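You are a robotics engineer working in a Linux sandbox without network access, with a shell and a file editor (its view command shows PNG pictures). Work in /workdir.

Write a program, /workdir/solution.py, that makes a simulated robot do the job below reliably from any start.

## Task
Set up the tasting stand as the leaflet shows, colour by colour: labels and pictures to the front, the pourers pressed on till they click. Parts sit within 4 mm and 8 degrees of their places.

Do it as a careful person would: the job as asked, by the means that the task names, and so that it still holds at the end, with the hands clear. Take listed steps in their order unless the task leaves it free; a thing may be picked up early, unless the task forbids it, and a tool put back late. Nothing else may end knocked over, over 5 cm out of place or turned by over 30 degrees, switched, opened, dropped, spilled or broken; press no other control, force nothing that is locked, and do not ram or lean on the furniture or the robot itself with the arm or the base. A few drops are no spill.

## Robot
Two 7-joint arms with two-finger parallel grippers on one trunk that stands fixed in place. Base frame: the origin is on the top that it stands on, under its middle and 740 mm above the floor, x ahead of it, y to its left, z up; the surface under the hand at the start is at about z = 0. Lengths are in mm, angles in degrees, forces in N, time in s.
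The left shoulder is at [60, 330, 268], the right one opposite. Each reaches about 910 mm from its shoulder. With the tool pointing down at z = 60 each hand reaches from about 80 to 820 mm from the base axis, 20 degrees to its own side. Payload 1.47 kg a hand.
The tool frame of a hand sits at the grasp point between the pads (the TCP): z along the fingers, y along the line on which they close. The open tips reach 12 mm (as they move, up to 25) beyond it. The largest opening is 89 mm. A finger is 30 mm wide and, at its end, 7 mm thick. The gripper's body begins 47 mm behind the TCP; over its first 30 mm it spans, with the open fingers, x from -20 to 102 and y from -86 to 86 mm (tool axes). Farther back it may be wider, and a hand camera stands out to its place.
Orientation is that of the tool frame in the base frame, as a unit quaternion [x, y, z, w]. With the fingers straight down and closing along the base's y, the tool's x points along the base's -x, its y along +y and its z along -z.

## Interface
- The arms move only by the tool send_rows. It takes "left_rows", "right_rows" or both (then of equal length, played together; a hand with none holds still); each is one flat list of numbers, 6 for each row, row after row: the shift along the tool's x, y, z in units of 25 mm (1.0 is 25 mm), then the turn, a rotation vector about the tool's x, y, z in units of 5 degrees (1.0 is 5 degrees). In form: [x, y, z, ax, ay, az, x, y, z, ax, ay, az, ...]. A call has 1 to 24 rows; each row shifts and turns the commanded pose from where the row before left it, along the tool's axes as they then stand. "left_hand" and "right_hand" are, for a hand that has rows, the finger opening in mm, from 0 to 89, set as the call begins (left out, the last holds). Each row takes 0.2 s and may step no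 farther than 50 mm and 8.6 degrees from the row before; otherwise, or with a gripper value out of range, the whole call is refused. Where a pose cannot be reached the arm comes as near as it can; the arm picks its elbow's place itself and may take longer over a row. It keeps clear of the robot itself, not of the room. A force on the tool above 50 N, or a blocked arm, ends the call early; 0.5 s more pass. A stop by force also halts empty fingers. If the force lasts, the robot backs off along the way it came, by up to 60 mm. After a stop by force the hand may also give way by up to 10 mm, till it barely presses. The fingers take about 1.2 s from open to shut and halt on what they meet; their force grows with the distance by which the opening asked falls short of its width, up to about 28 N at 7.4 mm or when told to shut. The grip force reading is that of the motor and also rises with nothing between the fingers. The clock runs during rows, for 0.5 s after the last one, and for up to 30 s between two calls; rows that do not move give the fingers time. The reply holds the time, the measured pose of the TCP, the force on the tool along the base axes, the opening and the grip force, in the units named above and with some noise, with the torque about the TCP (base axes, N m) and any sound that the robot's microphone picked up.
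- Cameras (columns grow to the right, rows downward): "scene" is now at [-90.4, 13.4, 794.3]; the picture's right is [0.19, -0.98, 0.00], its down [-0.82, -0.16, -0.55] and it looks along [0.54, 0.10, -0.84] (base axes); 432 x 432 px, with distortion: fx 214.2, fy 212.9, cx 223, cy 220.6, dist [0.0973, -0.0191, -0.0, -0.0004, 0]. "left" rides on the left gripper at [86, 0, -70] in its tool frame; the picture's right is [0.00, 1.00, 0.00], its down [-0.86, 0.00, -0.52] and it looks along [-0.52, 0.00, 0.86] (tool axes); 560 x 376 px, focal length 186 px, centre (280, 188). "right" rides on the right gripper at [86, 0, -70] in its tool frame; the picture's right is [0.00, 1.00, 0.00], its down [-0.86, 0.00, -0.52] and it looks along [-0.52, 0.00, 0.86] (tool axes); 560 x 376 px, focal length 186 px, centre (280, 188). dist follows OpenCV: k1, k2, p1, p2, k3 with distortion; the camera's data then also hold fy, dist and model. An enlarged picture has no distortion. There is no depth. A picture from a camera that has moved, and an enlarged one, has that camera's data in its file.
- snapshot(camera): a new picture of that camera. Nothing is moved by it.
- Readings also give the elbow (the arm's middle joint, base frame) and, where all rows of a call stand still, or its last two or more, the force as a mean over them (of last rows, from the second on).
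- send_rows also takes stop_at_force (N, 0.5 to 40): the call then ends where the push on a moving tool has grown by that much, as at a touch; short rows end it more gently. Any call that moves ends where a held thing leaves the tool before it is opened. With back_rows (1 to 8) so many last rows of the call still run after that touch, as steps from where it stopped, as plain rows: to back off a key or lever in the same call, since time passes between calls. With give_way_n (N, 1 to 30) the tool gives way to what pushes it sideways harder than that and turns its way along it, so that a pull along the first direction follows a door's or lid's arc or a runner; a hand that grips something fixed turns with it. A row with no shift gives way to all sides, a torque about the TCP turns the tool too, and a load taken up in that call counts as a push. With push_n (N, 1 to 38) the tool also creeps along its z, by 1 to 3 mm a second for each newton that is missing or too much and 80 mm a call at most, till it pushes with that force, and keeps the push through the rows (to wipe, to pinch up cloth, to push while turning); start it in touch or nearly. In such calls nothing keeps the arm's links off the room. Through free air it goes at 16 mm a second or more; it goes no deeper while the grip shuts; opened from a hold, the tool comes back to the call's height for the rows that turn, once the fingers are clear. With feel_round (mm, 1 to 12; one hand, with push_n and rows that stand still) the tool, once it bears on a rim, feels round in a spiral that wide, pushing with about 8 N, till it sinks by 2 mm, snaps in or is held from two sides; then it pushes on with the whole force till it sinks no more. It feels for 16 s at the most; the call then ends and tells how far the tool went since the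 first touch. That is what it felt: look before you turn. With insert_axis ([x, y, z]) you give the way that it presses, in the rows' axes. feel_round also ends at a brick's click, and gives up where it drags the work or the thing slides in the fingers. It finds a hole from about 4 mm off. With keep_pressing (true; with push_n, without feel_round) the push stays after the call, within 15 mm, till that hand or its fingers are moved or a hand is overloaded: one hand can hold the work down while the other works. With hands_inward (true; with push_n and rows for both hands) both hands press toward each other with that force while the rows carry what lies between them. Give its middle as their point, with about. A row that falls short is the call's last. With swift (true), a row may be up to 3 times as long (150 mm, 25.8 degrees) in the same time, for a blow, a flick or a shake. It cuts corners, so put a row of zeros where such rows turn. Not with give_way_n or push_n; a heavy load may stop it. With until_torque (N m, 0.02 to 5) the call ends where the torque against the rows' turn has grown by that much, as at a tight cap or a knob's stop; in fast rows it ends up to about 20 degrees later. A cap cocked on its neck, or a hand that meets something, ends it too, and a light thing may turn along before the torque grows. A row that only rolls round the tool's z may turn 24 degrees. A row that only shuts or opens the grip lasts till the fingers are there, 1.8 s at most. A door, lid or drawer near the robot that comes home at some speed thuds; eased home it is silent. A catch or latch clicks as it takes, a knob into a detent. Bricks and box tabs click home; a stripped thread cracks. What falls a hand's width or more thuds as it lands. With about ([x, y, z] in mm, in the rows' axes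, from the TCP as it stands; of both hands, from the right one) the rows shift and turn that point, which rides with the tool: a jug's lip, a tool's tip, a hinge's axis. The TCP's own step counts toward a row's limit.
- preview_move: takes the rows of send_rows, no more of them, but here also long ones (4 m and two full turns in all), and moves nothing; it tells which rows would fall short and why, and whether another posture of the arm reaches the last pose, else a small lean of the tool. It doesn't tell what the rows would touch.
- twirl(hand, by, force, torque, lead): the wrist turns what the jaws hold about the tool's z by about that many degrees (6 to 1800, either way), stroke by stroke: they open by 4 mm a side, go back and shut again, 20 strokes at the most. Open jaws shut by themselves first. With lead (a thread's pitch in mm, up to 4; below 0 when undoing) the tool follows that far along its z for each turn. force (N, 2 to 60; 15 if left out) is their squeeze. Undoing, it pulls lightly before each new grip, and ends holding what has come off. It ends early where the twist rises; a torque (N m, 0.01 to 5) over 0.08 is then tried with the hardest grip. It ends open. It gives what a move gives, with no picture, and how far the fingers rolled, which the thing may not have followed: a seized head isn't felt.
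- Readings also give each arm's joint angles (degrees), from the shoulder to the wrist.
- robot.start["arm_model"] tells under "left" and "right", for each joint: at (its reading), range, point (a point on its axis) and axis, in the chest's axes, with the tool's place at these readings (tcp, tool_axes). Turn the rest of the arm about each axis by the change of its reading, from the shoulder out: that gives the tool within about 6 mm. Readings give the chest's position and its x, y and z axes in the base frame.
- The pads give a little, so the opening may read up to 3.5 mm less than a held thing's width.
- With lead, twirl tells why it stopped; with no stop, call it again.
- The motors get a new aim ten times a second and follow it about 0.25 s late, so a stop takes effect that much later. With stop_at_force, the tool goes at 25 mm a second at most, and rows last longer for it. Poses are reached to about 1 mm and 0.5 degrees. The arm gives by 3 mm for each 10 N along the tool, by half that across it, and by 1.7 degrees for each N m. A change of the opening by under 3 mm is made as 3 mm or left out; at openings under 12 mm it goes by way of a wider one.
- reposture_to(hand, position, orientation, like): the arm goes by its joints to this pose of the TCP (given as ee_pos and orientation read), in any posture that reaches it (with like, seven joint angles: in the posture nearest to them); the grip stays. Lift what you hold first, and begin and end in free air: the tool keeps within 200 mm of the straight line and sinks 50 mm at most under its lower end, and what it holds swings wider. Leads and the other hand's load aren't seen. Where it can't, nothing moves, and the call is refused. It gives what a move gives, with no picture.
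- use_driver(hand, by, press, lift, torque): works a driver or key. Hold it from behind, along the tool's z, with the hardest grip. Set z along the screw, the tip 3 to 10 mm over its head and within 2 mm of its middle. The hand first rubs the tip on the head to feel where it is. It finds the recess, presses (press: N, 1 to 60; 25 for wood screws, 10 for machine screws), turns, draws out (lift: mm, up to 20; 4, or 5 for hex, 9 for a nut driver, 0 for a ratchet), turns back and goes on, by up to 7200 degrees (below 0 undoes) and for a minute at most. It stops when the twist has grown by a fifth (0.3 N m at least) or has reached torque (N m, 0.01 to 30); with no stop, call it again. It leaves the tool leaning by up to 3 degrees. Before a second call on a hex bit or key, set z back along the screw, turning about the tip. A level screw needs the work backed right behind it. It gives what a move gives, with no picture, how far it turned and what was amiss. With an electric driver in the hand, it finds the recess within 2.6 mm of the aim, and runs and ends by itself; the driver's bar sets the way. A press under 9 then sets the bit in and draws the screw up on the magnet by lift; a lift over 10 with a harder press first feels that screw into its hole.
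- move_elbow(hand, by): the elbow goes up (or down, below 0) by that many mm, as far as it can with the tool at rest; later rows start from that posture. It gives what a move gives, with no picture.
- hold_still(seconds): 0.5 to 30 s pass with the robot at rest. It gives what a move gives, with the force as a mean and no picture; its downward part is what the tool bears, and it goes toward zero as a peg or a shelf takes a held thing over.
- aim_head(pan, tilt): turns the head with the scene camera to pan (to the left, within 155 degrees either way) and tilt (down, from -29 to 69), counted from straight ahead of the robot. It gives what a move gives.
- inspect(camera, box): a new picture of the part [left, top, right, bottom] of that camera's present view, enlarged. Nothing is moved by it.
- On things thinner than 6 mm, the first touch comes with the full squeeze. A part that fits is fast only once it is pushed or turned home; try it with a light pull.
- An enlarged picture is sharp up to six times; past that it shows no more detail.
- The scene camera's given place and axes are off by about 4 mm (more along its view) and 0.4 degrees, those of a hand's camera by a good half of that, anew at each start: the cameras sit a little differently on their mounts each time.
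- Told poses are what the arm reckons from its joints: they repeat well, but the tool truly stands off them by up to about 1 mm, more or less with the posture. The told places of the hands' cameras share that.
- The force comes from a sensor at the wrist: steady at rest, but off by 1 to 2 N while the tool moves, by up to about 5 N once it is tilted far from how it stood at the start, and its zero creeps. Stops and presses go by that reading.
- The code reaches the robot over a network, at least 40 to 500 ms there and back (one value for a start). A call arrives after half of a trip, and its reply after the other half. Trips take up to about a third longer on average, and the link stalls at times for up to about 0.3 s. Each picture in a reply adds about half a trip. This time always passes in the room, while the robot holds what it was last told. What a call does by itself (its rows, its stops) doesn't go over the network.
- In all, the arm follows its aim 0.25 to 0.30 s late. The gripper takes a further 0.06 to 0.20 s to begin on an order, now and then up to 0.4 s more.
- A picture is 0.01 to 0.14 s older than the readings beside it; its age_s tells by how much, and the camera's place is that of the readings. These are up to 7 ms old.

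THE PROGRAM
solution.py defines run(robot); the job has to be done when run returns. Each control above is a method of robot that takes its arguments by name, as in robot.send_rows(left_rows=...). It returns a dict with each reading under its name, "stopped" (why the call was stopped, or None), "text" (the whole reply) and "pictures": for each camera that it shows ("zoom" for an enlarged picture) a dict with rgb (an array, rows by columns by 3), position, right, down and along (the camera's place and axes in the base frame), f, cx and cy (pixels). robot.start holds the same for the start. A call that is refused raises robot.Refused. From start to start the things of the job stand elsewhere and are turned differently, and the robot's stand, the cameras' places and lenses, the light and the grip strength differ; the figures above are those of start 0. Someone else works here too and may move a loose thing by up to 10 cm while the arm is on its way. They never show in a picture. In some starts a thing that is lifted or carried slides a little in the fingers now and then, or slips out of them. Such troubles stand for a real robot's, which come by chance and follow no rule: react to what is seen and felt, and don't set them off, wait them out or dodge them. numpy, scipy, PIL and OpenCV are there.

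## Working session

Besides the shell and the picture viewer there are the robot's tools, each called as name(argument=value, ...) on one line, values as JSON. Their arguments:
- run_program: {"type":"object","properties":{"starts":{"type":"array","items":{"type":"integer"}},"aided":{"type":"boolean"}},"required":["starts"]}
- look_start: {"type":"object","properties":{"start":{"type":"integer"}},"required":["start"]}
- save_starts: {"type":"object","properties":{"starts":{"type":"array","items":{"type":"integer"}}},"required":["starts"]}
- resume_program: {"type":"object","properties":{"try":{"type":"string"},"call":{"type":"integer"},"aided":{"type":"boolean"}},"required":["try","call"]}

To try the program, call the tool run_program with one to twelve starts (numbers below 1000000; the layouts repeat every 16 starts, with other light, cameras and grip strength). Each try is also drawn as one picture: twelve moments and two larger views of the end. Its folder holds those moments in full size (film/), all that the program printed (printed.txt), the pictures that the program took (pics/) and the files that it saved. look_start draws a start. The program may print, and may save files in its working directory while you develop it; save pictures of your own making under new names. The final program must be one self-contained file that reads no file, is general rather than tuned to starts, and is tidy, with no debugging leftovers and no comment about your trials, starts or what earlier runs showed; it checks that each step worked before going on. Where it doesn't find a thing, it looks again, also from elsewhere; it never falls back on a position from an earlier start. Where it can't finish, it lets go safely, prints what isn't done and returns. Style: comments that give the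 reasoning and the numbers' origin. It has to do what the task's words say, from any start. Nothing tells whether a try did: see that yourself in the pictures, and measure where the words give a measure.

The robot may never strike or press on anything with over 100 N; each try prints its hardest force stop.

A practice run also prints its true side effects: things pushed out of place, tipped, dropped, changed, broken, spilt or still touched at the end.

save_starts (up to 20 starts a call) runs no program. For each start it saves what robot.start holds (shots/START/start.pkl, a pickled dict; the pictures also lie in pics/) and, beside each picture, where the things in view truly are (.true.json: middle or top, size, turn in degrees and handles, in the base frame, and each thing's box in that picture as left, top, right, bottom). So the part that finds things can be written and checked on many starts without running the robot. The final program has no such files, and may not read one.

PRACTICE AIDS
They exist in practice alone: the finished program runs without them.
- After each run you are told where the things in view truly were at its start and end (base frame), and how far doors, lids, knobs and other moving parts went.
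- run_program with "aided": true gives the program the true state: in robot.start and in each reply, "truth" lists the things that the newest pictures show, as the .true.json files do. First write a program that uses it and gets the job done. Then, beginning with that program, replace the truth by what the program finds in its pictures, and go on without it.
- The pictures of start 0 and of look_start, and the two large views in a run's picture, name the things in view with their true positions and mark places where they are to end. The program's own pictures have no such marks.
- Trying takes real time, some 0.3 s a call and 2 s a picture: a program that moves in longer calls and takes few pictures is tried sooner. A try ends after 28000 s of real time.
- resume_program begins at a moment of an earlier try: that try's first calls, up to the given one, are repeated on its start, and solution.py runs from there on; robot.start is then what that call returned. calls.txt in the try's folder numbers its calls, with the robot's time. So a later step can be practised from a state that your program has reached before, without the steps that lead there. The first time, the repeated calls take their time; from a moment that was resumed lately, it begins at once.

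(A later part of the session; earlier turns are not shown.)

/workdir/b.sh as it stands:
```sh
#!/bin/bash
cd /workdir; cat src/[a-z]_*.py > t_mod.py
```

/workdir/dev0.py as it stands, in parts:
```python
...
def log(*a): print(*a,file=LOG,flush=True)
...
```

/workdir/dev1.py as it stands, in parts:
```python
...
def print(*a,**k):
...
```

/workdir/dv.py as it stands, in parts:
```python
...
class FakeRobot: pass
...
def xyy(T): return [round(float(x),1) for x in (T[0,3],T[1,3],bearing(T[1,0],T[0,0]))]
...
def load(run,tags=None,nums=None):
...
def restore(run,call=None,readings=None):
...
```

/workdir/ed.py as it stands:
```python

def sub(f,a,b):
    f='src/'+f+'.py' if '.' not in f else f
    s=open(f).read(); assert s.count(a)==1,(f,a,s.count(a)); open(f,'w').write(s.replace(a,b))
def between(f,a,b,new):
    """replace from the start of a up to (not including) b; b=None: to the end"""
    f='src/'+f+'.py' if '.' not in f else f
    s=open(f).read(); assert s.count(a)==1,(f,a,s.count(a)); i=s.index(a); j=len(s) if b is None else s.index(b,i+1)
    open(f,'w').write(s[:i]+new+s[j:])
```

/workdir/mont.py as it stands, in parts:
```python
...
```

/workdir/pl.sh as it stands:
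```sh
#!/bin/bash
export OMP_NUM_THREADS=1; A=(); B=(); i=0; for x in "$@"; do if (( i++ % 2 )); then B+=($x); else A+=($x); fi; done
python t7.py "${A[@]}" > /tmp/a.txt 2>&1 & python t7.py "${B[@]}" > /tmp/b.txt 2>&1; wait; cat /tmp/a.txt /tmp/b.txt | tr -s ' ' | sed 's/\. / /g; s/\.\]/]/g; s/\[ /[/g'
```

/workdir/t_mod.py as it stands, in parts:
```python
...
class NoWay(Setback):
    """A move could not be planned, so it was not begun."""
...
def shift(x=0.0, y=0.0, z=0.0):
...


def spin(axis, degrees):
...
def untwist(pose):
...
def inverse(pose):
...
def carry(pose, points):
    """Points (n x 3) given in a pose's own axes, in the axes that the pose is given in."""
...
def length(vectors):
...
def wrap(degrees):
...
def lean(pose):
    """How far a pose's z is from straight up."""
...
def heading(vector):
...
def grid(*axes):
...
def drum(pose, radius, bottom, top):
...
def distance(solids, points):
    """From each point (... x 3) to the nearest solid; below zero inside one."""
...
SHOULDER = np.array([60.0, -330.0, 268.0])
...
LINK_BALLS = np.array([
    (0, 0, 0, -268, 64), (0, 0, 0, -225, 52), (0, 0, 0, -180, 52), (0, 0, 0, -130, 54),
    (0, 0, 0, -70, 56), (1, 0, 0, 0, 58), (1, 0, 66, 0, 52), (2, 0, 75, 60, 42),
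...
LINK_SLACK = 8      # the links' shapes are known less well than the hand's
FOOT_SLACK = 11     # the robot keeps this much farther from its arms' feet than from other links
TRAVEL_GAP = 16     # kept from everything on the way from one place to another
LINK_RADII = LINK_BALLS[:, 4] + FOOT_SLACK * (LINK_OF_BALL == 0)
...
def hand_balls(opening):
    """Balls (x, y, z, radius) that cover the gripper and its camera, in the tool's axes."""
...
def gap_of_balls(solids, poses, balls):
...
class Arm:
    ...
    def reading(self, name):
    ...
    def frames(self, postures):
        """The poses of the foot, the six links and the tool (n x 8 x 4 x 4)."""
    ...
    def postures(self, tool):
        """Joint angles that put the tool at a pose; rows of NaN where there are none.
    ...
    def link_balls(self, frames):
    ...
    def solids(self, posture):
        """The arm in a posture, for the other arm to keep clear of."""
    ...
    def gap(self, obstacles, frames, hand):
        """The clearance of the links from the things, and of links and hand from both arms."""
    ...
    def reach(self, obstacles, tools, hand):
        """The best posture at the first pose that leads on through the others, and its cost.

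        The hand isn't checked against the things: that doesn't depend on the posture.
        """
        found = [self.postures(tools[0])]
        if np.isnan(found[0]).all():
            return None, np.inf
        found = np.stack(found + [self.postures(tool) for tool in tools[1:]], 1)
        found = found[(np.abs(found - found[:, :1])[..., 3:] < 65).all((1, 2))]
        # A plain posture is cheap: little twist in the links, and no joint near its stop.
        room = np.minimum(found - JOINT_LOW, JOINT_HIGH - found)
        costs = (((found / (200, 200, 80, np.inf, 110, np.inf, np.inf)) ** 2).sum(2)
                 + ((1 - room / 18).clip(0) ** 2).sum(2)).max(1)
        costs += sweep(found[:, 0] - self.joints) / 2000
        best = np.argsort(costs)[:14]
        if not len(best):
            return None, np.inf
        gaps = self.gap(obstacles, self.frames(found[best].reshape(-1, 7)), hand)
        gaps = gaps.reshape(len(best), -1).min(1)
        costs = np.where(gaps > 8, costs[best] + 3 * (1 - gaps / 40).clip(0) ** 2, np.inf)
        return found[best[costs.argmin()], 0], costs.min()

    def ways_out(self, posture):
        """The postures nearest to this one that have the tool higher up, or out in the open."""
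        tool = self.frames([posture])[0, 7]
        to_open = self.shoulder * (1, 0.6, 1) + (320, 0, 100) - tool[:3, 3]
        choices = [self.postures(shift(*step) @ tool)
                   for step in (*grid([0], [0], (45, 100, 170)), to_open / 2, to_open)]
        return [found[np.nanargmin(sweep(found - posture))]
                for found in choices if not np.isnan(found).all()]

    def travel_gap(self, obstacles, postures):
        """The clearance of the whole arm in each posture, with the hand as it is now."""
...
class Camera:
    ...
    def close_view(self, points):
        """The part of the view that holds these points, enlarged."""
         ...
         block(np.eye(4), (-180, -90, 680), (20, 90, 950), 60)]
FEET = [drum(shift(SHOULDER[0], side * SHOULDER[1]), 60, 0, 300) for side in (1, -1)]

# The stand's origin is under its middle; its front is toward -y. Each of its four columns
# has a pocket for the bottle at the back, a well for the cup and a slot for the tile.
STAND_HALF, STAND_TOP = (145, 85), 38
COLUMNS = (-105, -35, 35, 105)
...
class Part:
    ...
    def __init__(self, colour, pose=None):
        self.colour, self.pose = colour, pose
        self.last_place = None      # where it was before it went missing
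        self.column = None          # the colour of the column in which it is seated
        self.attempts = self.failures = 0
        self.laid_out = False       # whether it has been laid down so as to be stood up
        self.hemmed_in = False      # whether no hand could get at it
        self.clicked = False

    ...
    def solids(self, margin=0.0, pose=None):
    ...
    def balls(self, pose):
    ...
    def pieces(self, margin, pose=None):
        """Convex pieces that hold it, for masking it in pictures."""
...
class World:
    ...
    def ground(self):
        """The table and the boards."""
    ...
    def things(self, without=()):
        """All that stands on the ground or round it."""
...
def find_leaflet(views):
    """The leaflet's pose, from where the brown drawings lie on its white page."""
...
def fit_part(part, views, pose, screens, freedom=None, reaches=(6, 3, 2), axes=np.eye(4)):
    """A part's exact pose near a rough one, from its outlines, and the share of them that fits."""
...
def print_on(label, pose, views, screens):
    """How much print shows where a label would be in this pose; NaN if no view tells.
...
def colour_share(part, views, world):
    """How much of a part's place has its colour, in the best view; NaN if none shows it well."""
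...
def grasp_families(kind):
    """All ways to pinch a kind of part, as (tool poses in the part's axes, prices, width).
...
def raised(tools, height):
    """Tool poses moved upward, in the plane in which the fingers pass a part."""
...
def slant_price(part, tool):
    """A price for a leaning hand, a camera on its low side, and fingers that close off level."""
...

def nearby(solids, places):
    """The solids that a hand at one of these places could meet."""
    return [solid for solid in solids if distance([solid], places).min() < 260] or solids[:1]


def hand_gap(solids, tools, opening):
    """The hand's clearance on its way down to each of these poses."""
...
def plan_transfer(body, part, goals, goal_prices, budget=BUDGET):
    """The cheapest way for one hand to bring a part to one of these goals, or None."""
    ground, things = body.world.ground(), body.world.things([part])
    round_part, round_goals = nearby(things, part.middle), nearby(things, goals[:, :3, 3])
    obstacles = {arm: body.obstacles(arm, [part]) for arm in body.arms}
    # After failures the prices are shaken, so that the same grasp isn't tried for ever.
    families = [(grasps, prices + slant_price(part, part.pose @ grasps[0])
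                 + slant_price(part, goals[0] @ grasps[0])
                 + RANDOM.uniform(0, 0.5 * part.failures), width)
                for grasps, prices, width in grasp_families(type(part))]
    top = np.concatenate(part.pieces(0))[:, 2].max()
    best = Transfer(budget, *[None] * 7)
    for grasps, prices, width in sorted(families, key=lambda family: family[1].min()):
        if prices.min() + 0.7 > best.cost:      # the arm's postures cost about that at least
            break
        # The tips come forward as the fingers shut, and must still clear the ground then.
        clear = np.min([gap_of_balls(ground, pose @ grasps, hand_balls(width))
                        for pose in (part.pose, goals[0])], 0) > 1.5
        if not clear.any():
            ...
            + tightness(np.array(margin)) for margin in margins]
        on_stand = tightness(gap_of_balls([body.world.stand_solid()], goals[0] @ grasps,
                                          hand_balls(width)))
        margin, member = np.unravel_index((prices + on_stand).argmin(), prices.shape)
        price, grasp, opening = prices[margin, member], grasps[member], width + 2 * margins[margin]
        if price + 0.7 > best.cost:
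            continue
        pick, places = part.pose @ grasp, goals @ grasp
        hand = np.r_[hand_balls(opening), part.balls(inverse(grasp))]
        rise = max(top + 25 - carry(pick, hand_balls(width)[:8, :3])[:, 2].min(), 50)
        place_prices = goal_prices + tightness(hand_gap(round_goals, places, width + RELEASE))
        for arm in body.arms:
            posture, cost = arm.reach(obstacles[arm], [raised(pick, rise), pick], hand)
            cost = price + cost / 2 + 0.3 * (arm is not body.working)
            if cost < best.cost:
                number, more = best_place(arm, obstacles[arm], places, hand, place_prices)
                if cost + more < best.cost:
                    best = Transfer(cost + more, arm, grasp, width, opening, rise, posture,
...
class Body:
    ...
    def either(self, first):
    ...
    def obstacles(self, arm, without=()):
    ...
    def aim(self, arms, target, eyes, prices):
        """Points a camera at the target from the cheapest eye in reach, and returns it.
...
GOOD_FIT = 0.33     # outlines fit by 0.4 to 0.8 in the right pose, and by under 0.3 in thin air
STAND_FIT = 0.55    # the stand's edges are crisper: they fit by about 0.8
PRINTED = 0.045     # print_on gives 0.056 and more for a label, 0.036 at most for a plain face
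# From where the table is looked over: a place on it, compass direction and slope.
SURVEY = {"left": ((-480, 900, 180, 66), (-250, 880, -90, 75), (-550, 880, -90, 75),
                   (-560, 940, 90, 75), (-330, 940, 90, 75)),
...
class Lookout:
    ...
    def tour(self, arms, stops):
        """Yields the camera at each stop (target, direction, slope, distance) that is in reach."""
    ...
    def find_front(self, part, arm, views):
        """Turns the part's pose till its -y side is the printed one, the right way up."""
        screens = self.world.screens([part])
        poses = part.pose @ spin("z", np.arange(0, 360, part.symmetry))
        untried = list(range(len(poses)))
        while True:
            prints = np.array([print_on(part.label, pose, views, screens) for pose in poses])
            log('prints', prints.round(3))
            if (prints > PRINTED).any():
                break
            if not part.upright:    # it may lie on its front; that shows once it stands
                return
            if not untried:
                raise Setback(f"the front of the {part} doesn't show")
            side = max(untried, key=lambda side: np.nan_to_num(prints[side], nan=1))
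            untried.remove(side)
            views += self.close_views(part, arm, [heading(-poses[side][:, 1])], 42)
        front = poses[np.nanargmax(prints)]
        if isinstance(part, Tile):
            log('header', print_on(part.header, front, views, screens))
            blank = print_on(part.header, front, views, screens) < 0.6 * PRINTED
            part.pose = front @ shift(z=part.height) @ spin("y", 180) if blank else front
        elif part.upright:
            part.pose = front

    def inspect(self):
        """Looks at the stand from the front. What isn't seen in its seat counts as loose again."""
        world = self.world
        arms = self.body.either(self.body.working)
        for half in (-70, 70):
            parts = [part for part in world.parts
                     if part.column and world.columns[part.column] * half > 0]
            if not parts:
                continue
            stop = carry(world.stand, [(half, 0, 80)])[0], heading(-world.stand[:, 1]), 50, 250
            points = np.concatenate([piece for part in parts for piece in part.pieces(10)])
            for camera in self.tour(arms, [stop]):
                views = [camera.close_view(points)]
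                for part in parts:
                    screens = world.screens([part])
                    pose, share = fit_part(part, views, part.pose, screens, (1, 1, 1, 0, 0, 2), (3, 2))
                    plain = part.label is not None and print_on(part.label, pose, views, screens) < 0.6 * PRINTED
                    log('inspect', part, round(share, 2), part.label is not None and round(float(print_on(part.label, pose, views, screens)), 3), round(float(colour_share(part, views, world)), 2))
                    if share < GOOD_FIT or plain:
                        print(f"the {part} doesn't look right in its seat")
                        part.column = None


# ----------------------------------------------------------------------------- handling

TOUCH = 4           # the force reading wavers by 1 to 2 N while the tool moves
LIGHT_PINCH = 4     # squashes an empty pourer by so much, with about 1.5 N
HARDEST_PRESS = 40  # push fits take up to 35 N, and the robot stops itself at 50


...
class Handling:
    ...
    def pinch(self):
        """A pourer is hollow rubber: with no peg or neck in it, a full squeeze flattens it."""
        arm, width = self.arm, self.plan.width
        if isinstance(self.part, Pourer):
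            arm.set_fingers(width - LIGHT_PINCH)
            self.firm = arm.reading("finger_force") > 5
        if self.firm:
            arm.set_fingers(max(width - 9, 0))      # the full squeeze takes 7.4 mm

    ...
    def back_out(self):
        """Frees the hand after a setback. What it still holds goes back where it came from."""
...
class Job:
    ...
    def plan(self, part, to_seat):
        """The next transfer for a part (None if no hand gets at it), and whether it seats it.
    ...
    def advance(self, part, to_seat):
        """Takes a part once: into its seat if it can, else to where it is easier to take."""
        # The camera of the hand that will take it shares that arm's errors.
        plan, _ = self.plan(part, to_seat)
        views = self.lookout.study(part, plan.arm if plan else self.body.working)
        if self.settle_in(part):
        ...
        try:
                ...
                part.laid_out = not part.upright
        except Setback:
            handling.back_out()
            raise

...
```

```bash
cd /workdir && cat > /tmp/e.py <<'E'
import sys; sys.path.insert(0,'/workdir')
from ed import *
sub('i_hand','LIGHT_PINCH = 4     # squashes an empty pourer by so much, with about 1.5 N','LIGHT_PINCH = 6     # an empty pourer gives by so much under about 2 N')
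sub('i_hand','arm.reading("finger_force") > 5','arm.reading("finger_force") > 7')
between('h_look','    def inspect(self):',None,'''    def inspect(self):
        """Looks at the stand from the front. What isn't seen in its seat counts as loose again."""
        world = self.world
        unseen = sorted((part for part in world.parts if part.column),
                        key=lambda part: world.columns[part.column])
        for aside, slope in ((0, 50), (0, 50), (25, 40), (-25, 40), (0, 70)):
            if not unseen:
                break
            parts = [part for part in unseen if length((part.middle - unseen[0].middle)[:2]) < 139]
            points = np.concatenate([piece for part in parts for piece in part.pieces(10)])
            stop = points.mean(0), heading(-world.stand[:, 1]) + aside, slope, 250
            for camera in self.tour(self.body.either(self.body.working), [stop]):
                views = [camera.close_view(points)]
                for part in parts:
                    if not np.isnan(colour_share(part, views, world)):
                        unseen.remove(part)
                        self.judge(part, views)
        log('unseen', *unseen)

    def judge(self, part, views):
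        screens = self.world.screens([part])
        pose, share = fit_part(part, views, part.pose, screens, (1, 1, 1, 0, 0, 2), (3, 2))
        log('inspect', part, round(share, 2), part.label is not None and round(float(print_on(part.label, pose, views, screens)), 3), round(float(colour_share(part, views, self.world)), 2))
        if share < GOOD_FIT or (part.symmetry and print_on(part.label, pose, views, screens) < BLANK):
            print(f"the {part} doesn't look right in its seat")
            part.column = None


''')
sub('h_look','''PRINTED = 0.045     # print_on gives 0.056 and more for a label, 0.036 at most for a plain face
''','''PRINTED = 0.045     # print_on gives 0.056 and more for a label, 0.036 at most for a plain face
BLANK = 0.027       # below this there is surely no print
''')
sub('h_look','< 0.6 * PRINTED','< BLANK')
sub('d_world','''        self.attempts = self.failures = 0
''','''        self.attempts = self.failures = 0
        self.bad_picks = []         # tool poses at which taking it has come to nothing
''')
between('f_plan','    # After failures the prices','    top = np','''    families = [(grasps, prices + slant_price(part, part.pose @ grasps[0])
                 + slant_price(part, goals[0] @ grasps[0])
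                 + repeat_price(part, part.pose @ grasps[0]), width)
                for grasps, prices, width in grasp_families(type(part))]
''')
sub('f_plan','def nearby(','''def repeat_price(part, tool):
    """A price for being within 45 degrees and mm of a pick that has failed."""
    return sum(4 * max(1 - length(untwist(inverse(pick) @ tool)) / 45, 0) for pick in part.bad_picks)


def nearby(''')
sub('j_job','''        except Setback:
            handling.back_out()''','''        except Setback:
            part.bad_picks.append(handling.origin @ plan.grasp)
            handling.back_out()''')
E
python /tmp/e.py; ./b.sh; ./mk.sh t_mod.py dev0.py dev1.py; time ./pl.sh 016_start4 016_start7 2 6
```

```text
## 016_start4
green bottle [455 196 19] lean 90: left 4.1 w36 o54 tilt 45 roll 2 [-11 0 58] -> [429 181 0] lean 0 [62 31 -31 110 -16 77 146] 1s
blue bottle [589 346 16] lean 90: left 2.9 w36 o54 tilt 90 roll 2 [-10 0 3] -> [536 455 18] lean 90 [1 13 -3 127 4 41 -5] 1s
blue bottle [504 509 18] lean 90: left 3.9 w36 o54 tilt 45 roll 0 [-13 0 52] -> [504 509 0] lean 0 [-85 32 51 124 29 46 60] 0s
black pourer [437 -181 24] lean 89: left 5.6 w28 o46 tilt 60 roll -0 [-17 0 14] -> seat lean 0 [41 32 13 107 30 21 117] 0s
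green cup NO PLAN [165 348 17] 3s
blue cup [236 493 18] lean 83: left 4.1 w39 o57 tilt 60 roll 1 [-11 0 42] -> seat lean 0 [-49 -15 -9 157 16 57 28] 0s
green cup NO PLAN [165 348 17] 3s
green cup NO PLAN [165 348 17] 3s
green cup NO PLAN [165 348 17] 3s
## 2
green bottle [350 113 17] lean 91: right 6.6 w36 o54 tilt 75 roll 3 [-29 0 79] -> [469 -166 0] lean 0 [40 21 10 114 19 46 91] 1s
black pourer NO PLAN [438 -343 19] 2s
orange tile [403 -335 30] lean 0: right 2.4 w9 o27 tilt 16 roll -0 [21 0 58] -> [557 -466 0] lean 0 [16 -19 -8 158 -29 39 92] 1s
black pourer [438 -343 19] lean 106: right 8.8 w28 o46 tilt 105 roll 14 [-19 5 7] -> seat lean 0 [11 5 -6 134 -9 54 57] 1s
blue cup NO PLAN [12 235 18] 3s
blue cup NO PLAN [12 235 18] 3s
blue cup NO PLAN [12 235 18] 3s
blue cup NO PLAN [12 235 18] 3s
## 016_start7
orange bottle [528 468 15] lean 89: left 2.0 w36 o54 tilt 90 roll 0 [-12 0 30] -> [482 493 18] lean 90 [30 16 -47 131 18 40 153] 1s
orange bottle [450 547 18] lean 90: left 4.2 w36 o54 tilt 45 roll 0 [-13 0 52] -> [450 547 0] lean 0 [6 35 -59 121 69 85 29] 1s
orange cup [157 397 35] lean 0: left 4.3 w39 o57 tilt 30 roll 0 [4 1 45] -> seat lean 0 [-21 -35 -6 168 -7 77 -3] 5s
blue cup [93 472 18] lean 85: left 6.1 w39 o57 tilt 16 roll 16 [-10 -3 45] -> seat lean 0 [-152 10 13 157 32 80 -154] 0s
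## 6
orange bottle [375 614 19] lean 94: left 5.9 w36 o54 tilt 60 roll 9 [-11 0 31] -> [412 601 0] lean 0 [-86 15 33 129 27 59 28] 0s
blue bottle [524 414 18] lean 89: left 3.6 w36 o54 tilt 90 roll 18 [-16 0 35] -> [478 505 18] lean 90 [-8 10 7 133 -29 42 -153] 1s
blue bottle [447 559 18] lean 90: left 4.0 w36 o54 tilt 45 roll 0 [-13 0 52] -> [447 559 0] lean 0 [-59 21 12 123 45 62 42] 0s
black pourer [294 -163 24] lean 88: left 7.3 w28 o46 tilt 90 roll -15 [-18 -5 18] -> seat lean 0 [66 28 6 103 -20 57 40] 1s
black pourer [363 -172 21] lean 91: left 8.6 w28 o46 tilt 30 roll 0 [-16 0 15] -> seat lean 0 [25 65 59 120 36 -78 -53] 1s
blue cup NO PLAN [95 428 19] 3s
blue cup NO PLAN [95 428 19] 3s
blue cup NO PLAN [95 428 19] 4s
blue cup NO PLAN [95 428 19] 4s
real	1m3.108s
user	2m3.419s
sys	0m0.527s
```

```bash
cd /workdir && cat > t.py <<'E'
from dv import *
np.set_printoptions(suppress=True,precision=0,linewidth=200)
print([j['range'] for j in pickle.load(open('shots/0/start.pkl','rb'))['arm_model']['left']['joints']])
for run,name in(('016_start4','green cup'),('sim2','blue cup'),('sim6','blue cup')):
    job=restore(run); w=job.world; job.body.working=None; part=[p for p in w.parts if str(p)==name][0]
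    rad=part.middle-(60,330,0); print(run,part.middle,'radial',heading(rad),length(rad[:2]),'axis rel',wrap(heading(part.pose[:,2])-heading(rad)),'room',carry(inverse(w.room),[part.middle]))
    res=[]; things=nearby(w.things([part]),part.middle); O={a:job.body.obstacles(a,[part]) for a in job.body.arms}
    for G,pr,wd in grasp_families(Cup):
        T=part.pose@G; ok=(gap_of_balls(w.ground(),T,hand_balls(wd))>1.5)&(hand_gap(things,T,wd+8)>1)
        if not ok.any(): continue
        T,pr=T[ok],pr[ok]; fg=hand_gap(job.left.solids(np.zeros(7))[:5],T,wd+8); i=np.argmax(fg.clip(None,25)-pr)
        for arm in job.body.arms:
            Q=arm.postures(T[i]); Q2=arm.postures(raised(T[i],50)); k=~np.isnan(Q+Q2).any(1)
            if k.any():
                g=np.minimum(arm.gap(O[arm],arm.frames(Q[k]),hand_balls(wd+8)),arm.gap(O[arm],arm.frames(Q2[k]),hand_balls(wd+8)))+8
                res.append((g.max().round(),arm.side,wd,'foot',fg[i].round(),'price',pr[i].round(1),slant_price(part,T[i]).round(1),'lean',round(180-lean(T[i])),Q[k][g.argmax()]))
    for r in sorted(res,key=lambda r:-r[0])[:7]: print(*r)
E
OMP_NUM_THREADS=1 python t.py
```

```text
Traceback (most recent call last):
  File "/workdir/t.py", line 3, in <module>
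    print([j['range'] for j in pickle.load(open('shots/0/start.pkl','rb'))['arm_model']['left']['joints']])
                               ~~~~~~~~~~~~~~~~~~~~~~~~~~~~~~~~~~~~~~~~~~~~~~~~~~~~~~~~~~~~~~~~^^^^^^^^^^
KeyError: 'joints'
```

```bash
cd /workdir && sed -i "3s/.*/print(pickle.load(open('shots\/0\/start.pkl','rb'))['arm_model']['left']['range'])/" t.py && OMP_NUM_THREADS=1 python t.py
```

```text
[[-175.0, 175.0], [-116.0, 118.0], [-175.0, 175.0], [-3.0, 181.0], [-175.0, 175.0], [-95.0, 178.0], [-175.0, 175.0]]
016_start4 [165. 348.  17.] radial 9.599512703694916 106.83743576599934 axis rel 177.1106735409292 room [[-519.  922.   17.]]
22.0 left 39.5 foot 21.0 price 2.4 0.4 lean 18 [  64.   43.  -87.  161. -130.  -50.  114.]
21.0 right 39.5 foot 21.0 price 2.4 0.4 lean 18 [68. 69. 18. 43.  0. 75. 68.]
17.0 left 39.5 foot 16.0 price 2.6 1.4 lean 36 [  8. -12.  -4. 170.  -9.  59.  22.]
16.0 left 39.5 foot 15.0 price 2.0 0.9 lean 23 [  82.   37.  -82.  158. -146.  -43.  153.]
16.0 left 39.5 foot 13.0 price 0.9 0.9 lean 33 [ 31. -19. -44. 171. -17.  57.  12.]
16.0 right 39.5 foot 16.0 price 2.6 1.4 lean 36 [48. 66. 40. 65.  0. 59. 57.]
15.0 left 39.5 foot 10.0 price 1.1 0.9 lean 23 [  83.  -36.  -99.  158.  146.  -43. -156.]
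sim2 [ 12. 235.  18.] radial -116.98058707611195 106.79808851780095 axis rel -115.38109338582024 room [[-461. 1035.   18.]]
27.0 left 50 foot 24.0 price 4.2 0.9 lean 31 [ -3.  23. 122. 169. -27.  59.   3.]
26.0 left 50 foot 23.0 price 3.8 0.4 lean 16 [-129.  -26.  -98.  158.  145.  -41. -156.]
16.0 left 50 foot 13.0 price 4.1 0.4 lean 31 [-123.   65.  -92.  165.   55.   84.  116.]
12.0 left 50 foot 25.0 price 4.9 0.7 lean 45 [ 19.  -9. 112. 158.   3.  64. 161.]
12.0 right 50 foot 25.0 price 4.9 0.7 lean 45 [ 156.   71.  -64.   90. -154.  -33. -110.]
12.0 left 50 foot 25.0 price 5.3 1.5 lean 45 [  8.  -6. 123. 158.   0.  64. -16.]
12.0 right 50 foot 25.0 price 5.3 1.5 lean 45 [ 156.   71.  -65.   90. -154.  -33.   70.]
sim6 [ 95. 428.  19.] radial 70.1295630678145 104.27612577011755 axis rel 121.44784427638132 room [[-523.  937.   19.]]
24.0 left 50 foot 19.0 price 4.9 0.8 lean 46 [  10.  -22. -103.  158.  -14.   65. -149.]
23.0 left 50 foot 18.0 price 4.5 1.5 lean 46 [   5.  -31. -100.  158.  -23.   69.   39.]
22.0 left 50 foot 18.0 price 4.2 0.9 lean 32 [-92. -14.  10. 170.   9.  55.  13.]
19.0 left 50 foot 17.0 price 3.5 0.4 lean 17 [  -6.   40.  -87.  161. -130.  -49.  140.]
16.0 left 50 foot 14.0 price 4.1 0.4 lean 32 [ -66.  -15.  -19.  171.    0.   55. -160.]
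8.0 left 50 foot 7.0 price 3.4 0.1 lean 6 [ -16.  -12.  -38.  167.  158.  -29. -112.]
7.0 left 39.5 foot -1.0 price 2.3 1.4 lean 53 [ 29.  15. -66. 160.   0.  66. 142.]
```

```bash
cd /workdir && cat > /tmp/e.py <<'E'
import sys; sys.path.insert(0,'/workdir')
from ed import *
sub('b_arm','(0, 0, 0, -268, 64)','(0, 0, 0, -268, 60)')
sub('b_arm','FOOT_SLACK = 11 ','FOOT_SLACK = 9  ')
sub('d_world','''FEET = [drum(shift(SHOULDER[0], side * SHOULDER[1]), 60, 0, 300) for side in (1, -1)]
''','''FEET = [drum(shift(SHOULDER[0], side * SHOULDER[1]), 60, 0, 300) for side in (1, -1)]
# The robot lets no hand come nearer to a foot's axis than this, as preview_move tells.
KEEP_OFF = [drum(shift(*foot[:2, 3]), radius, 0, top)
            for foot, _, _ in FEET for radius, top in ((84, 50), (78, 300))]
''')
sub('f_plan','ground, things = body.world.ground(), body.world.things([part])','ground, things = body.world.ground(), body.world.things([part]) + KEEP_OFF')
E
python /tmp/e.py; ./b.sh; ./mk.sh t_mod.py dev0.py dev1.py; time ./pl.sh 016_start4 016_start7 2 6 | grep "cup\|##"
```

```text
## 016_start4
green cup NO PLAN [165 348 17] 2s
blue cup [236 493 18] lean 83: left 4.1 w39 o57 tilt 60 roll 1 [-11 0 42] -> seat lean 0 [-49 -15 -9 157 16 57 28] 0s
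green cup NO PLAN [165 348 17] 2s
green cup NO PLAN [165 348 17] 2s
green cup NO PLAN [165 348 17] 2s
## 2
blue cup NO PLAN [12 235 18] 3s
blue cup NO PLAN [12 235 18] 3s
blue cup NO PLAN [12 235 18] 3s
blue cup NO PLAN [12 235 18] 4s
## 016_start7
orange cup [157 397 35] lean 0: left 4.2 w39 o57 tilt 30 roll 0 [3 2 45] -> seat lean 0 [-21 -36 -14 168 -7 77 6] 5s
blue cup [93 472 18] lean 85: left 6.2 w39 o57 tilt 16 roll 16 [-10 -3 47] -> seat lean 0 [-151 11 12 156 32 80 -154] 0s
## 6
blue cup NO PLAN [95 428 19] 3s
blue cup NO PLAN [95 428 19] 5s
blue cup NO PLAN [95 428 19] 3s
blue cup NO PLAN [95 428 19] 3s
real	1m16.031s
user	2m13.223s
sys	0m0.514s
```

```bash
cd /workdir && cat > /tmp/e.py <<'E'
import sys; sys.path.insert(0,'/workdir')
from ed import *
between('b_arm','        best = np.argsort(costs)[:14]','    def ways_out','''        best, order = (None, np.inf), np.argsort(costs)
        for first in range(0, len(order), 10):      # the cheapest first, since gaps take time
            batch = order[first:first + 10]
            if costs[batch[0]] + 0.2 > best[1]:
                break
            gaps = self.gap(obstacles, self.frames(found[batch].reshape(-1, 7)), hand)
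            gaps = gaps.reshape(len(batch), -1).min(1)
            totals = np.where(gaps > 8, costs[batch] + 3 * (1 - gaps / 40).clip(0) ** 2, np.inf)
            if totals.min() < best[1]:
                best = found[batch[totals.argmin()], 0], totals.min()
        return best

''')
sub('f_plan','''        hand = np.r_[hand_balls(opening), part.balls(inverse(grasp))]
''','''        # The part may lie nearer to the robot than the hand is let come.
        hand = np.r_[hand_balls(opening), part.balls(inverse(grasp)) - (0, 0, 0, 22)]
''')
E
python /tmp/e.py; ./b.sh; ./mk.sh t_mod.py dev0.py dev1.py; time ./pl.sh 016_start4 016_start7 2 6 | grep "cup\|##"
```

```text
## 016_start4
green cup [165 348 17] lean 86: left 5.7 w39 o57 tilt 120 roll -0 [-13 0 20] -> [475 480 18] lean 85 [-3 -29 -6 169 -3 73 2] 3s
green cup [475 505 20] lean 85: left 6.3 w39 o57 tilt 60 roll 15 [-12 3 48] -> seat lean 0 [-107 37 71 131 -9 42 54] 1s
blue cup [236 493 18] lean 83: left 4.6 w39 o57 tilt 60 roll 1 [-11 0 42] -> seat lean 0 [-49 -15 -9 157 16 57 28] 0s
## 2
blue cup [12 235 18] lean 84: left 8.3 w50 o68 tilt 90 roll 6 [-18 15 25] -> [239 170 27] lean 85 [-146 -49 -74 161 137 -63 -140] 3s
blue cup [214 170 29] lean 85: left 6.2 w39 o57 tilt 30 roll 0 [-6 0 45] -> seat lean 0 [155 23 -28 165 131 -43 -4] 1s
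## 016_start7
orange cup [157 397 35] lean 0: left 3.9 w39 o57 tilt 30 roll 0 [3 2 45] -> seat lean 0 [-21 -36 -14 168 -7 77 6] 5s
blue cup [93 472 18] lean 85: left 6.2 w39 o57 tilt 16 roll 16 [-10 -3 47] -> seat lean 0 [-151 11 12 156 32 80 -154] 1s
## 6
blue cup [95 428 19] lean 84: left 7.8 w50 o68 tilt 90 roll 6 [-12 -23 25] -> [400 623 18] lean 85 [-12 -36 -79 158 -19 80 -138] 3s
blue cup [412 601 20] lean 85: left 4.1 w39 o57 tilt 60 roll 0 [-9 0 42] -> seat lean 0 [4 11 -30 132 -29 44 -64] 0s
real	1m6.552s
user	1m49.362s
sys	0m0.486s
```

run_program(starts=[2,4,6,7,11,12,13,14], aided=true)

```text
start 2: the program ran to its end; ended at 23 s after 7 calls; force stops 0; side effects: none; picture: runs/021_start2/film.png
truly, at the start (base frame, mm): tasting stand middle [287.0, -112.0, 19.0], turned -122.0 degrees; yellow sample bottle middle [241.0, 191.0, 72.0], turned -55.0 degrees; yellow picture tile middle [387.0, -449.0, 30.0], turned -60.0 degrees; orange sample bottle middle [280.0, 334.0, 72.0], turned 54.0 degrees; orange liqueur cup middle [114.0, 129.0, 34.0], turned -15.0 degrees; orange picture tile middle [403.0, -336.0, 30.0], turned -60.0 degrees; green sample bottle middle [352.0, 112.0, 18.0], turned -55.0 degrees; green picture tile middle [342.0, -371.0, 30.0], turned -60.0 degrees; blue sample bottle middle [310.0, 213.0, 72.0], turned 44.0 degrees; blue picture tile middle [448.0, -414.0, 30.0], turned -60.0 degrees; black pourer middle [524.0, -266.0, 36.0], turned -60.0 degrees; black pourer middle [569.0, -344.0, 36.0], turned -60.0 degrees; black pourer middle [438.0, -343.0, 20.0], turned -145.0 degrees; black pourer middle [508.0, -379.0, 36.0], turned -60.0 degrees; pourer board middle [460.0, -355.0, 10.0], turned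 -60.0 degrees; leaflet middle [556.0, 47.0, 133.0], turned -54.0 degrees
truly, at the end (base frame, mm): tasting stand middle [287.0, -112.0, 19.0], turned -122.0 degrees; yellow sample bottle middle [241.0, 191.0, 72.0], turned -55.0 degrees; yellow picture tile middle [387.0, -449.0, 30.0], turned -60.0 degrees; orange sample bottle middle [280.0, 334.0, 72.0], turned 54.0 degrees; orange liqueur cup middle [114.0, 129.0, 34.0], turned -15.0 degrees; orange picture tile middle [403.0, -336.0, 30.0], turned -60.0 degrees; green sample bottle middle [352.0, 112.0, 18.0], turned -55.0 degrees; green picture tile middle [342.0, -371.0, 30.0], turned -60.0 degrees; blue sample bottle middle [310.0, 213.0, 72.0], turned 44.0 degrees; blue picture tile middle [448.0, -414.0, 30.0], turned -60.0 degrees; black pourer middle [524.0, -266.0, 36.0], turned -60.0 degrees; black pourer middle [569.0, -344.0, 36.0], turned -60.0 degrees; black pourer middle [438.0, -343.0, 20.0], turned -145.0 degrees; black pourer middle [508.0, -379.0, 36.0], turned -60.0 degrees
no camera can be brought to look there
Not done: yellow bottle, orange bottle, green bottle, blue bottle, black pourer, black pourer, black pourer, black pourer, yellow cup, orange cup, green cup, blue cup, yellow tile, orange tile, green tile, blue tile

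start 4: the program ran to its end; ended at 1280 s after 734 calls; force stops 0; side effects: none; picture: runs/021_start4/film.png
truly, at the start (base frame, mm): tasting stand middle [318.0, 23.0, 19.0], turned -10.0 degrees; yellow sample bottle middle [351.0, 329.0, 72.0], turned -131.0 degrees; yellow liqueur cup middle [443.0, 405.0, 34.0], turned -56.0 degrees; yellow picture tile middle [252.0, -276.0, 30.0], turned -86.0 degrees; orange sample bottle middle [317.0, 391.0, 72.0], turned 143.0 degrees; orange liqueur cup middle [249.0, 269.0, 34.0], turned 93.0 degrees; orange picture tile middle [316.0, -181.0, 30.0], turned -86.0 degrees; green sample bottle middle [456.0, 195.0, 18.0], turned 107.0 degrees; green picture tile middle [246.0, -186.0, 30.0], turned -86.0 degrees; blue sample bottle middle [589.0, 346.0, 18.0], turned 1.0 degrees; blue picture tile middle [322.0, -271.0, 30.0], turned -86.0 degrees; black pourer middle [436.0, -181.0, 23.0], turned 93.0 degrees; black pourer middle [462.0, -261.0, 36.0], turned -86.0 degrees; black pourer middle [385.0, -176.0, 36.0], turned -86.0 degrees; black pourer middle [392.0, -266.0, 36.0], turned -86.0 degrees; leaflet middle [628.0, 79.0, 133.0], turned -83.0 degrees
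truly, at the end (base frame, mm): tasting stand middle [319.0, 23.0, 19.0], turned -11.0 degrees; yellow sample bottle middle [225.0, 96.0, 77.0], turned -9.0 degrees; yellow liqueur cup middle [215.0, 35.0, 55.0], turned 148.0 degrees; yellow picture tile middle [204.0, -21.0, 47.0], turned -10.0 degrees; orange sample bottle middle [295.0, 83.0, 77.0], turned -10.0 degrees; orange liqueur cup middle [283.0, 23.0, 55.0], turned 21.0 degrees; orange picture tile middle [273.0, -34.0, 47.0], turned -11.0 degrees; green sample bottle middle [364.0, 69.0, 77.0], turned -10.0 degrees; green liqueur cup middle [353.0, 10.0, 55.0], turned 84.0 degrees; green picture tile middle [341.0, -47.0, 47.0], turned -11.0 degrees; blue sample bottle middle [432.0, 57.0, 77.0], turned -10.0 degrees; blue liqueur cup middle [421.0, -2.0, 55.0], turned 169.0 degrees; blue picture tile middle [411.0, -60.0, 47.0], turned -11.0 degrees; black pourer middle [432.0, 57.0, 153.0], turned -76.0 degrees; black pourer middle [364.0, 69.0, 153.0], turned -4.0 degrees; black pourer middle [225.0, 96.0, 153.0], turned -146.0 degrees
the green bottle has slipped out of the fingers
the green tile has been moved
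the blue bottle has been moved
the blue bottle is not where it was
The tasting stand is set up.

start 6: the simulator could not run this start; take another

start 7: the program ran to its end; ended at 1277 s after 634 calls; force stops 0; side effects: none; picture: runs/021_start7/film.png
truly, at the start (base frame, mm): tasting stand middle [245.0, 99.0, 19.0], turned 4.0 degrees; yellow sample bottle middle [364.0, 421.0, 72.0], turned 17.0 degrees; yellow liqueur cup middle [266.0, 350.0, 34.0], turned -83.0 degrees; yellow picture tile middle [202.0, -245.0, 30.0], turned -85.0 degrees; orange sample bottle middle [527.0, 468.0, 18.0], turned -87.0 degrees; orange picture tile middle [265.0, -150.0, 30.0], turned -85.0 degrees; green sample bottle middle [352.0, 481.0, 72.0], turned -105.0 degrees; green picture tile middle [195.0, -155.0, 30.0], turned -85.0 degrees; blue sample bottle middle [298.0, 426.0, 72.0], turned -16.0 degrees; blue picture tile middle [272.0, -239.0, 30.0], turned -85.0 degrees; black pourer middle [404.0, -138.0, 36.0], turned -85.0 degrees; black pourer middle [412.0, -228.0, 36.0], turned -85.0 degrees; black pourer middle [335.0, -144.0, 36.0], turned -85.0 degrees; black pourer middle [342.0, -234.0, 36.0], turned -85.0 degrees; leaflet middle [556.0, 113.0, 133.0], turned -85.0 degrees; pourer board middle [308.0, -191.0, 10.0], turned -85.0 degrees
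truly, at the end (base frame, mm): tasting stand middle [245.0, 99.0, 19.0], turned 4.0 degrees; yellow sample bottle middle [137.0, 146.0, 77.0], turned 5.0 degrees; yellow liqueur cup middle [140.0, 84.0, 55.0], turned 151.0 degrees; yellow picture tile middle [145.0, 27.0, 47.0], turned 5.0 degrees; orange sample bottle middle [206.0, 150.0, 77.0], turned 5.0 degrees; orange liqueur cup middle [210.0, 91.0, 55.0], turned 175.0 degrees; orange picture tile middle [215.0, 32.0, 47.0], turned 4.0 degrees; green sample bottle middle [276.0, 154.0, 77.0], turned 4.0 degrees; green liqueur cup middle [281.0, 95.0, 55.0], turned -18.0 degrees; green picture tile middle [284.0, 37.0, 47.0], turned 4.0 degrees; blue sample bottle middle [346.0, 161.0, 77.0], turned 5.0 degrees; blue liqueur cup middle [349.0, 100.0, 55.0], turned 130.0 degrees; blue picture tile middle [354.0, 43.0, 47.0], turned 4.0 degrees; black pourer middle [276.0, 154.0, 153.0], turned 13.0 degrees; black pourer middle [346.0, 161.0, 153.0], turned 20.0 degrees; black pourer middle [137.0, 146.0, 153.0], turned -12.0 degrees
the orange cup has been moved
reposture_to was refused: it found no way there; nothing moved
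The tasting stand is set up.

start 11: the program did not end by itself; ended at 53 s after 63 calls; force stops 0; side effects: none; picture: runs/021_start11/film.png
truly, at the start (base frame, mm): tasting stand middle [343.0, 45.0, 19.0], turned -104.0 degrees; yellow sample bottle middle [404.0, 385.0, 72.0], turned -89.0 degrees; yellow liqueur cup middle [460.0, 366.0, 34.0], turned -94.0 degrees; orange sample bottle middle [493.0, 536.0, 18.0], turned 89.0 degrees; orange liqueur cup middle [205.0, 310.0, 34.0], turned -56.0 degrees; orange picture tile middle [251.0, -202.0, 30.0], turned -85.0 degrees; green sample bottle middle [379.0, 274.0, 72.0], turned -18.0 degrees; green liqueur cup middle [303.0, 388.0, 34.0], turned -87.0 degrees; blue sample bottle middle [448.0, 305.0, 72.0], turned -87.0 degrees; blue liqueur cup middle [151.0, 424.0, 18.0], turned 144.0 degrees; blue picture tile middle [259.0, -292.0, 30.0], turned -85.0 degrees; black pourer middle [390.0, -190.0, 36.0], turned -85.0 degrees; black pourer middle [398.0, -279.0, 36.0], turned -85.0 degrees; black pourer middle [321.0, -196.0, 36.0], turned -85.0 degrees; black pourer middle [329.0, -286.0, 36.0], turned -85.0 degrees; leaflet middle [587.0, 24.0, 133.0], turned -88.0 degrees
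truly, at the end (base frame, mm): tasting stand middle [343.0, 45.0, 19.0], turned -104.0 degrees; yellow sample bottle middle [404.0, 385.0, 72.0], turned -89.0 degrees; yellow liqueur cup middle [460.0, 366.0, 34.0], turned -94.0 degrees; yellow picture tile middle [189.0, -298.0, 30.0], turned -85.0 degrees; orange sample bottle middle [493.0, 536.0, 18.0], turned 89.0 degrees; orange liqueur cup middle [205.0, 310.0, 34.0], turned -56.0 degrees; orange picture tile middle [251.0, -202.0, 30.0], turned -85.0 degrees; green sample bottle middle [379.0, 274.0, 72.0], turned -18.0 degrees; green liqueur cup middle [303.0, 388.0, 34.0], turned -87.0 degrees; green picture tile middle [181.0, -209.0, 30.0], turned -85.0 degrees; blue sample bottle middle [448.0, 305.0, 72.0], turned -87.0 degrees; blue liqueur cup middle [151.0, 424.0, 18.0], turned 144.0 degrees; blue picture tile middle [259.0, -292.0, 30.0], turned -85.0 degrees; black pourer middle [390.0, -190.0, 36.0], turned -85.0 degrees; black pourer middle [398.0, -279.0, 36.0], turned -85.0 degrees; black pourer middle [321.0, -196.0, 36.0], turned -85.0 degrees

start 12: the program ran to its end; ended at 1261 s after 674 calls; force stops 0; side effects: none; picture: runs/021_start12/film.png
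truly, at the start (base frame, mm): tasting stand middle [324.0, 76.0, 19.0], turned -70.0 degrees; yellow sample bottle middle [435.0, 430.0, 72.0], turned 178.0 degrees; yellow liqueur cup middle [380.0, 356.0, 34.0], turned 126.0 degrees; yellow picture tile middle [214.0, -245.0, 30.0], turned -95.0 degrees; orange sample bottle middle [515.0, 423.0, 72.0], turned -92.0 degrees; orange liqueur cup middle [222.0, 267.0, 18.0], turned 128.0 degrees; orange picture tile middle [292.0, -162.0, 30.0], turned -95.0 degrees; green sample bottle middle [403.0, 206.0, 18.0], turned -93.0 degrees; green liqueur cup middle [400.0, 520.0, 18.0], turned 166.0 degrees; green picture tile middle [222.0, -156.0, 30.0], turned -95.0 degrees; blue sample bottle middle [445.0, 559.0, 18.0], turned 95.0 degrees; blue liqueur cup middle [306.0, 451.0, 34.0], turned -29.0 degrees; blue picture tile middle [284.0, -252.0, 30.0], turned -95.0 degrees; black pourer middle [431.0, -174.0, 36.0], turned -95.0 degrees; black pourer middle [423.0, -264.0, 36.0], turned -95.0 degrees; black pourer middle [362.0, -168.0, 36.0], turned -95.0 degrees
truly, at the end (base frame, mm): tasting stand middle [324.0, 76.0, 19.0], turned -71.0 degrees; yellow sample bottle middle [341.0, 193.0, 77.0], turned -71.0 degrees; yellow liqueur cup middle [284.0, 173.0, 55.0], turned 78.0 degrees; yellow picture tile middle [228.0, 153.0, 47.0], turned -70.0 degrees; orange sample bottle middle [364.0, 126.0, 77.0], turned -71.0 degrees; orange liqueur cup middle [305.0, 106.0, 55.0], turned -24.0 degrees; orange picture tile middle [252.0, 88.0, 47.0], turned -71.0 degrees; green sample bottle middle [387.0, 61.0, 77.0], turned -71.0 degrees; green liqueur cup middle [330.0, 42.0, 55.0], turned 134.0 degrees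; green picture tile middle [276.0, 21.0, 47.0], turned -71.0 degrees; blue sample bottle middle [410.0, -6.0, 77.0], turned -70.0 degrees; blue liqueur cup middle [354.0, -26.0, 55.0], turned 68.0 degrees; blue picture tile middle [299.0, -45.0, 47.0], turned -70.0 degrees; black pourer middle [410.0, -6.0, 153.0], turned 29.0 degrees; black pourer middle [341.0, 193.0, 153.0], turned -131.0 degrees; black pourer middle [364.0, 126.0, 153.0], turned -114.0 degrees
the green tile is not where it was
The tasting stand is set up.

start 13: the simulator could not run this start; take another

start 14: the simulator could not run this start; take another
```

```bash
cd /workdir; ls runs | tail -8; cat runs/021_start11/printed.txt; tail -3 runs/021_start11/calls.txt; tail -4 runs/021_start11/log.txt | cut -c1-200; echo; cat runs/021_start2/log.txt | cut -c1-170; free -m; cat /sys/fs/cgroup/memory.max /sys/fs/cgroup/memory.events 2>/dev/null
```

```text
021_start7
sim0
sim10
sim15
sim2
sim5
sim6
sim9
61 52.6 s inspect
62 52.8 s inspect
63 53.0 s inspect
view 12 look_over_table 
58 52.2 reposture_to right [198.8, -133.0, 334.7] F [-0.1, 0.2, 0.0] w 88.9 0.0 [41, -34, 5, 128, 8, 101, -106] dq 0 
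view 13 look_over_table 
survey stand 0.76

view 1 find_surroundings 
view 2 find_surroundings 
1 2.3 reposture_to left [408.2, -261.6, 172.6] F [0.2, 0.0, -0.1] w 88.7 0.0 [48, 36, 12, 81, 4, 50, -74] dq 1 
2 3.9 reposture_to left [250.6, -196.2, 796.6] F [0.2, 0.4, 0.2] w 88.7 0.1 [68, 8, 2, 42, -1, 65, -90] dq 2 
3 10.6 reposture_to right [496.0, -272.5, 419.9] F [0.0, 0.5, -0.5] w 88.7 0.1 [2, -25, -2, 119, 18, 63, 139] dq 2 
view 3 find_surroundings 
5 13.4 reposture_to right [448.4, -399.1, 928.8] F [0.3, 0.6, -1.6] w 88.7 0.0 [-6, -8, -3, 43, -2, 65, 90] dq 4 
the left arm has no clear way
the left arm has no clear way
the left arm has no clear way
PRINT no camera can be brought to look there
6 22.1 send_rows left [251.7, -197.0, 794.6] F [-0.1, 0.4, -0.1] w 88.7 0.0 [68, 8, 2, 42, -1, 65, -90] {} 
      off [0.1 0.1 0.1]
7 22.9 reposture_to left [251.9, -196.9, 795.2] F [0.0, 0.2, 0.1] w 88.7 0.0 [68, 8, 2, 43, -1, 65, -89] dq 2 
PRINT Not done: yellow bottle, orange bottle, green bottle, blue bottle, black pourer, black pourer, black pourer, black pourer, yellow cup, orange cup, green cup, blue c
               total        used        free      shared  buff/cache   available
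Mem:            3984         332        3365          13         512        3652
Swap:              0           0           0
```

```bash
cd /workdir && cat > t.py <<'E'
from dv import *
np.set_printoptions(suppress=True,precision=0,linewidth=200)
V=load('021_start2'); r=FakeRobot(); r.start=V[-1].arm.link.readings; job=Job(r); w=job.world; b=job.body; L,R=b.arms
w.leaflet,_=find_leaflet(V[:2]); w.room,w.doubt=w.leaflet@spin('z',90)@shift(103,-575),50; print(xyy(w.leaflet),xyy(w.room),xyy(restore('sim2').world.room))
b.link.readings['left_joint angles']=[68,8,2,42,-1,65,-90]; b.link.readings['right_joint angles']=[-6,-8,-3,43,-2,65,90]; b.working=L
O=b.obstacles(L); print(L.travel_gap(O,[L.joints]))
P=grid(range(-10, 91, 20), (-8, 8), [0], [42], [0], [65], [-90]); print(L.travel_gap(O,P))
def tr(arm,q):
    print(q,L.travel_gap(O,np.linspace(L.joints,q,15))); raise NoWay('x')
b.travel=tr
eye,target=carry(w.room,[(-450,720,440),(-100,720,100)]); eyes=eye+grid((-50,0,50),(-50,0,50),(0,50))
try: b.aim([L],target,eyes,length(eyes-eye)/100)
except NoWay: pass
fr=L.frames([L.joints]); Lb=L.link_balls(fr)[0]; print([(i,(distance([s],Lb)-LINK_RADII)[7:].min().round(),7+(distance([s],Lb)-LINK_RADII)[7:].argmin()) for i,s in enumerate(O.things)])
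E
OMP_NUM_THREADS=1 python t.py | sed 's/np.float64//g; s/np.int64//g'
```

```text
[552.7, 50.2, -54.9] [967.6, -361.1, 35.1] [962.1, -381.4, 33.0]
[-13.]
[-123. -247.  -73. -133.  -54.  -18.  -35.  -15.  -43.  -12.  -53.  -12.]
[  6. -49.  43. 121.   3.  83. -76.] [-13. -21. -28. -34. -36. -34. -53. -63. -49. -32. -12.   5.  11.  15.  35.]
[  -8.  -40.   53.  107.    3.   91. -105.] [-13. -19. -26. -31. -33. -33. -33. -49. -48. -31. -12.   5.  14.  15.  28.]
[  8. -56.  34. 129.   7.  79. -90.] [-13. -21. -29. -35. -36. -47. -71. -63. -47. -29.  -8.  10.  21.  32.  43.]
[(0, (285.0), (7)), (1, (248.0), (7)), (2, (131.0), (24)), (3, (99.0), (19)), (4, (375.0), (9)), (5, (208.0), (14)), (6, (605.0), (27)), (7, (170.0), (14)), (8, (-5.0), (9)), (9, (592.0), (27)), (10, (163.0), (7)), (11, (145.0), (7))]
```

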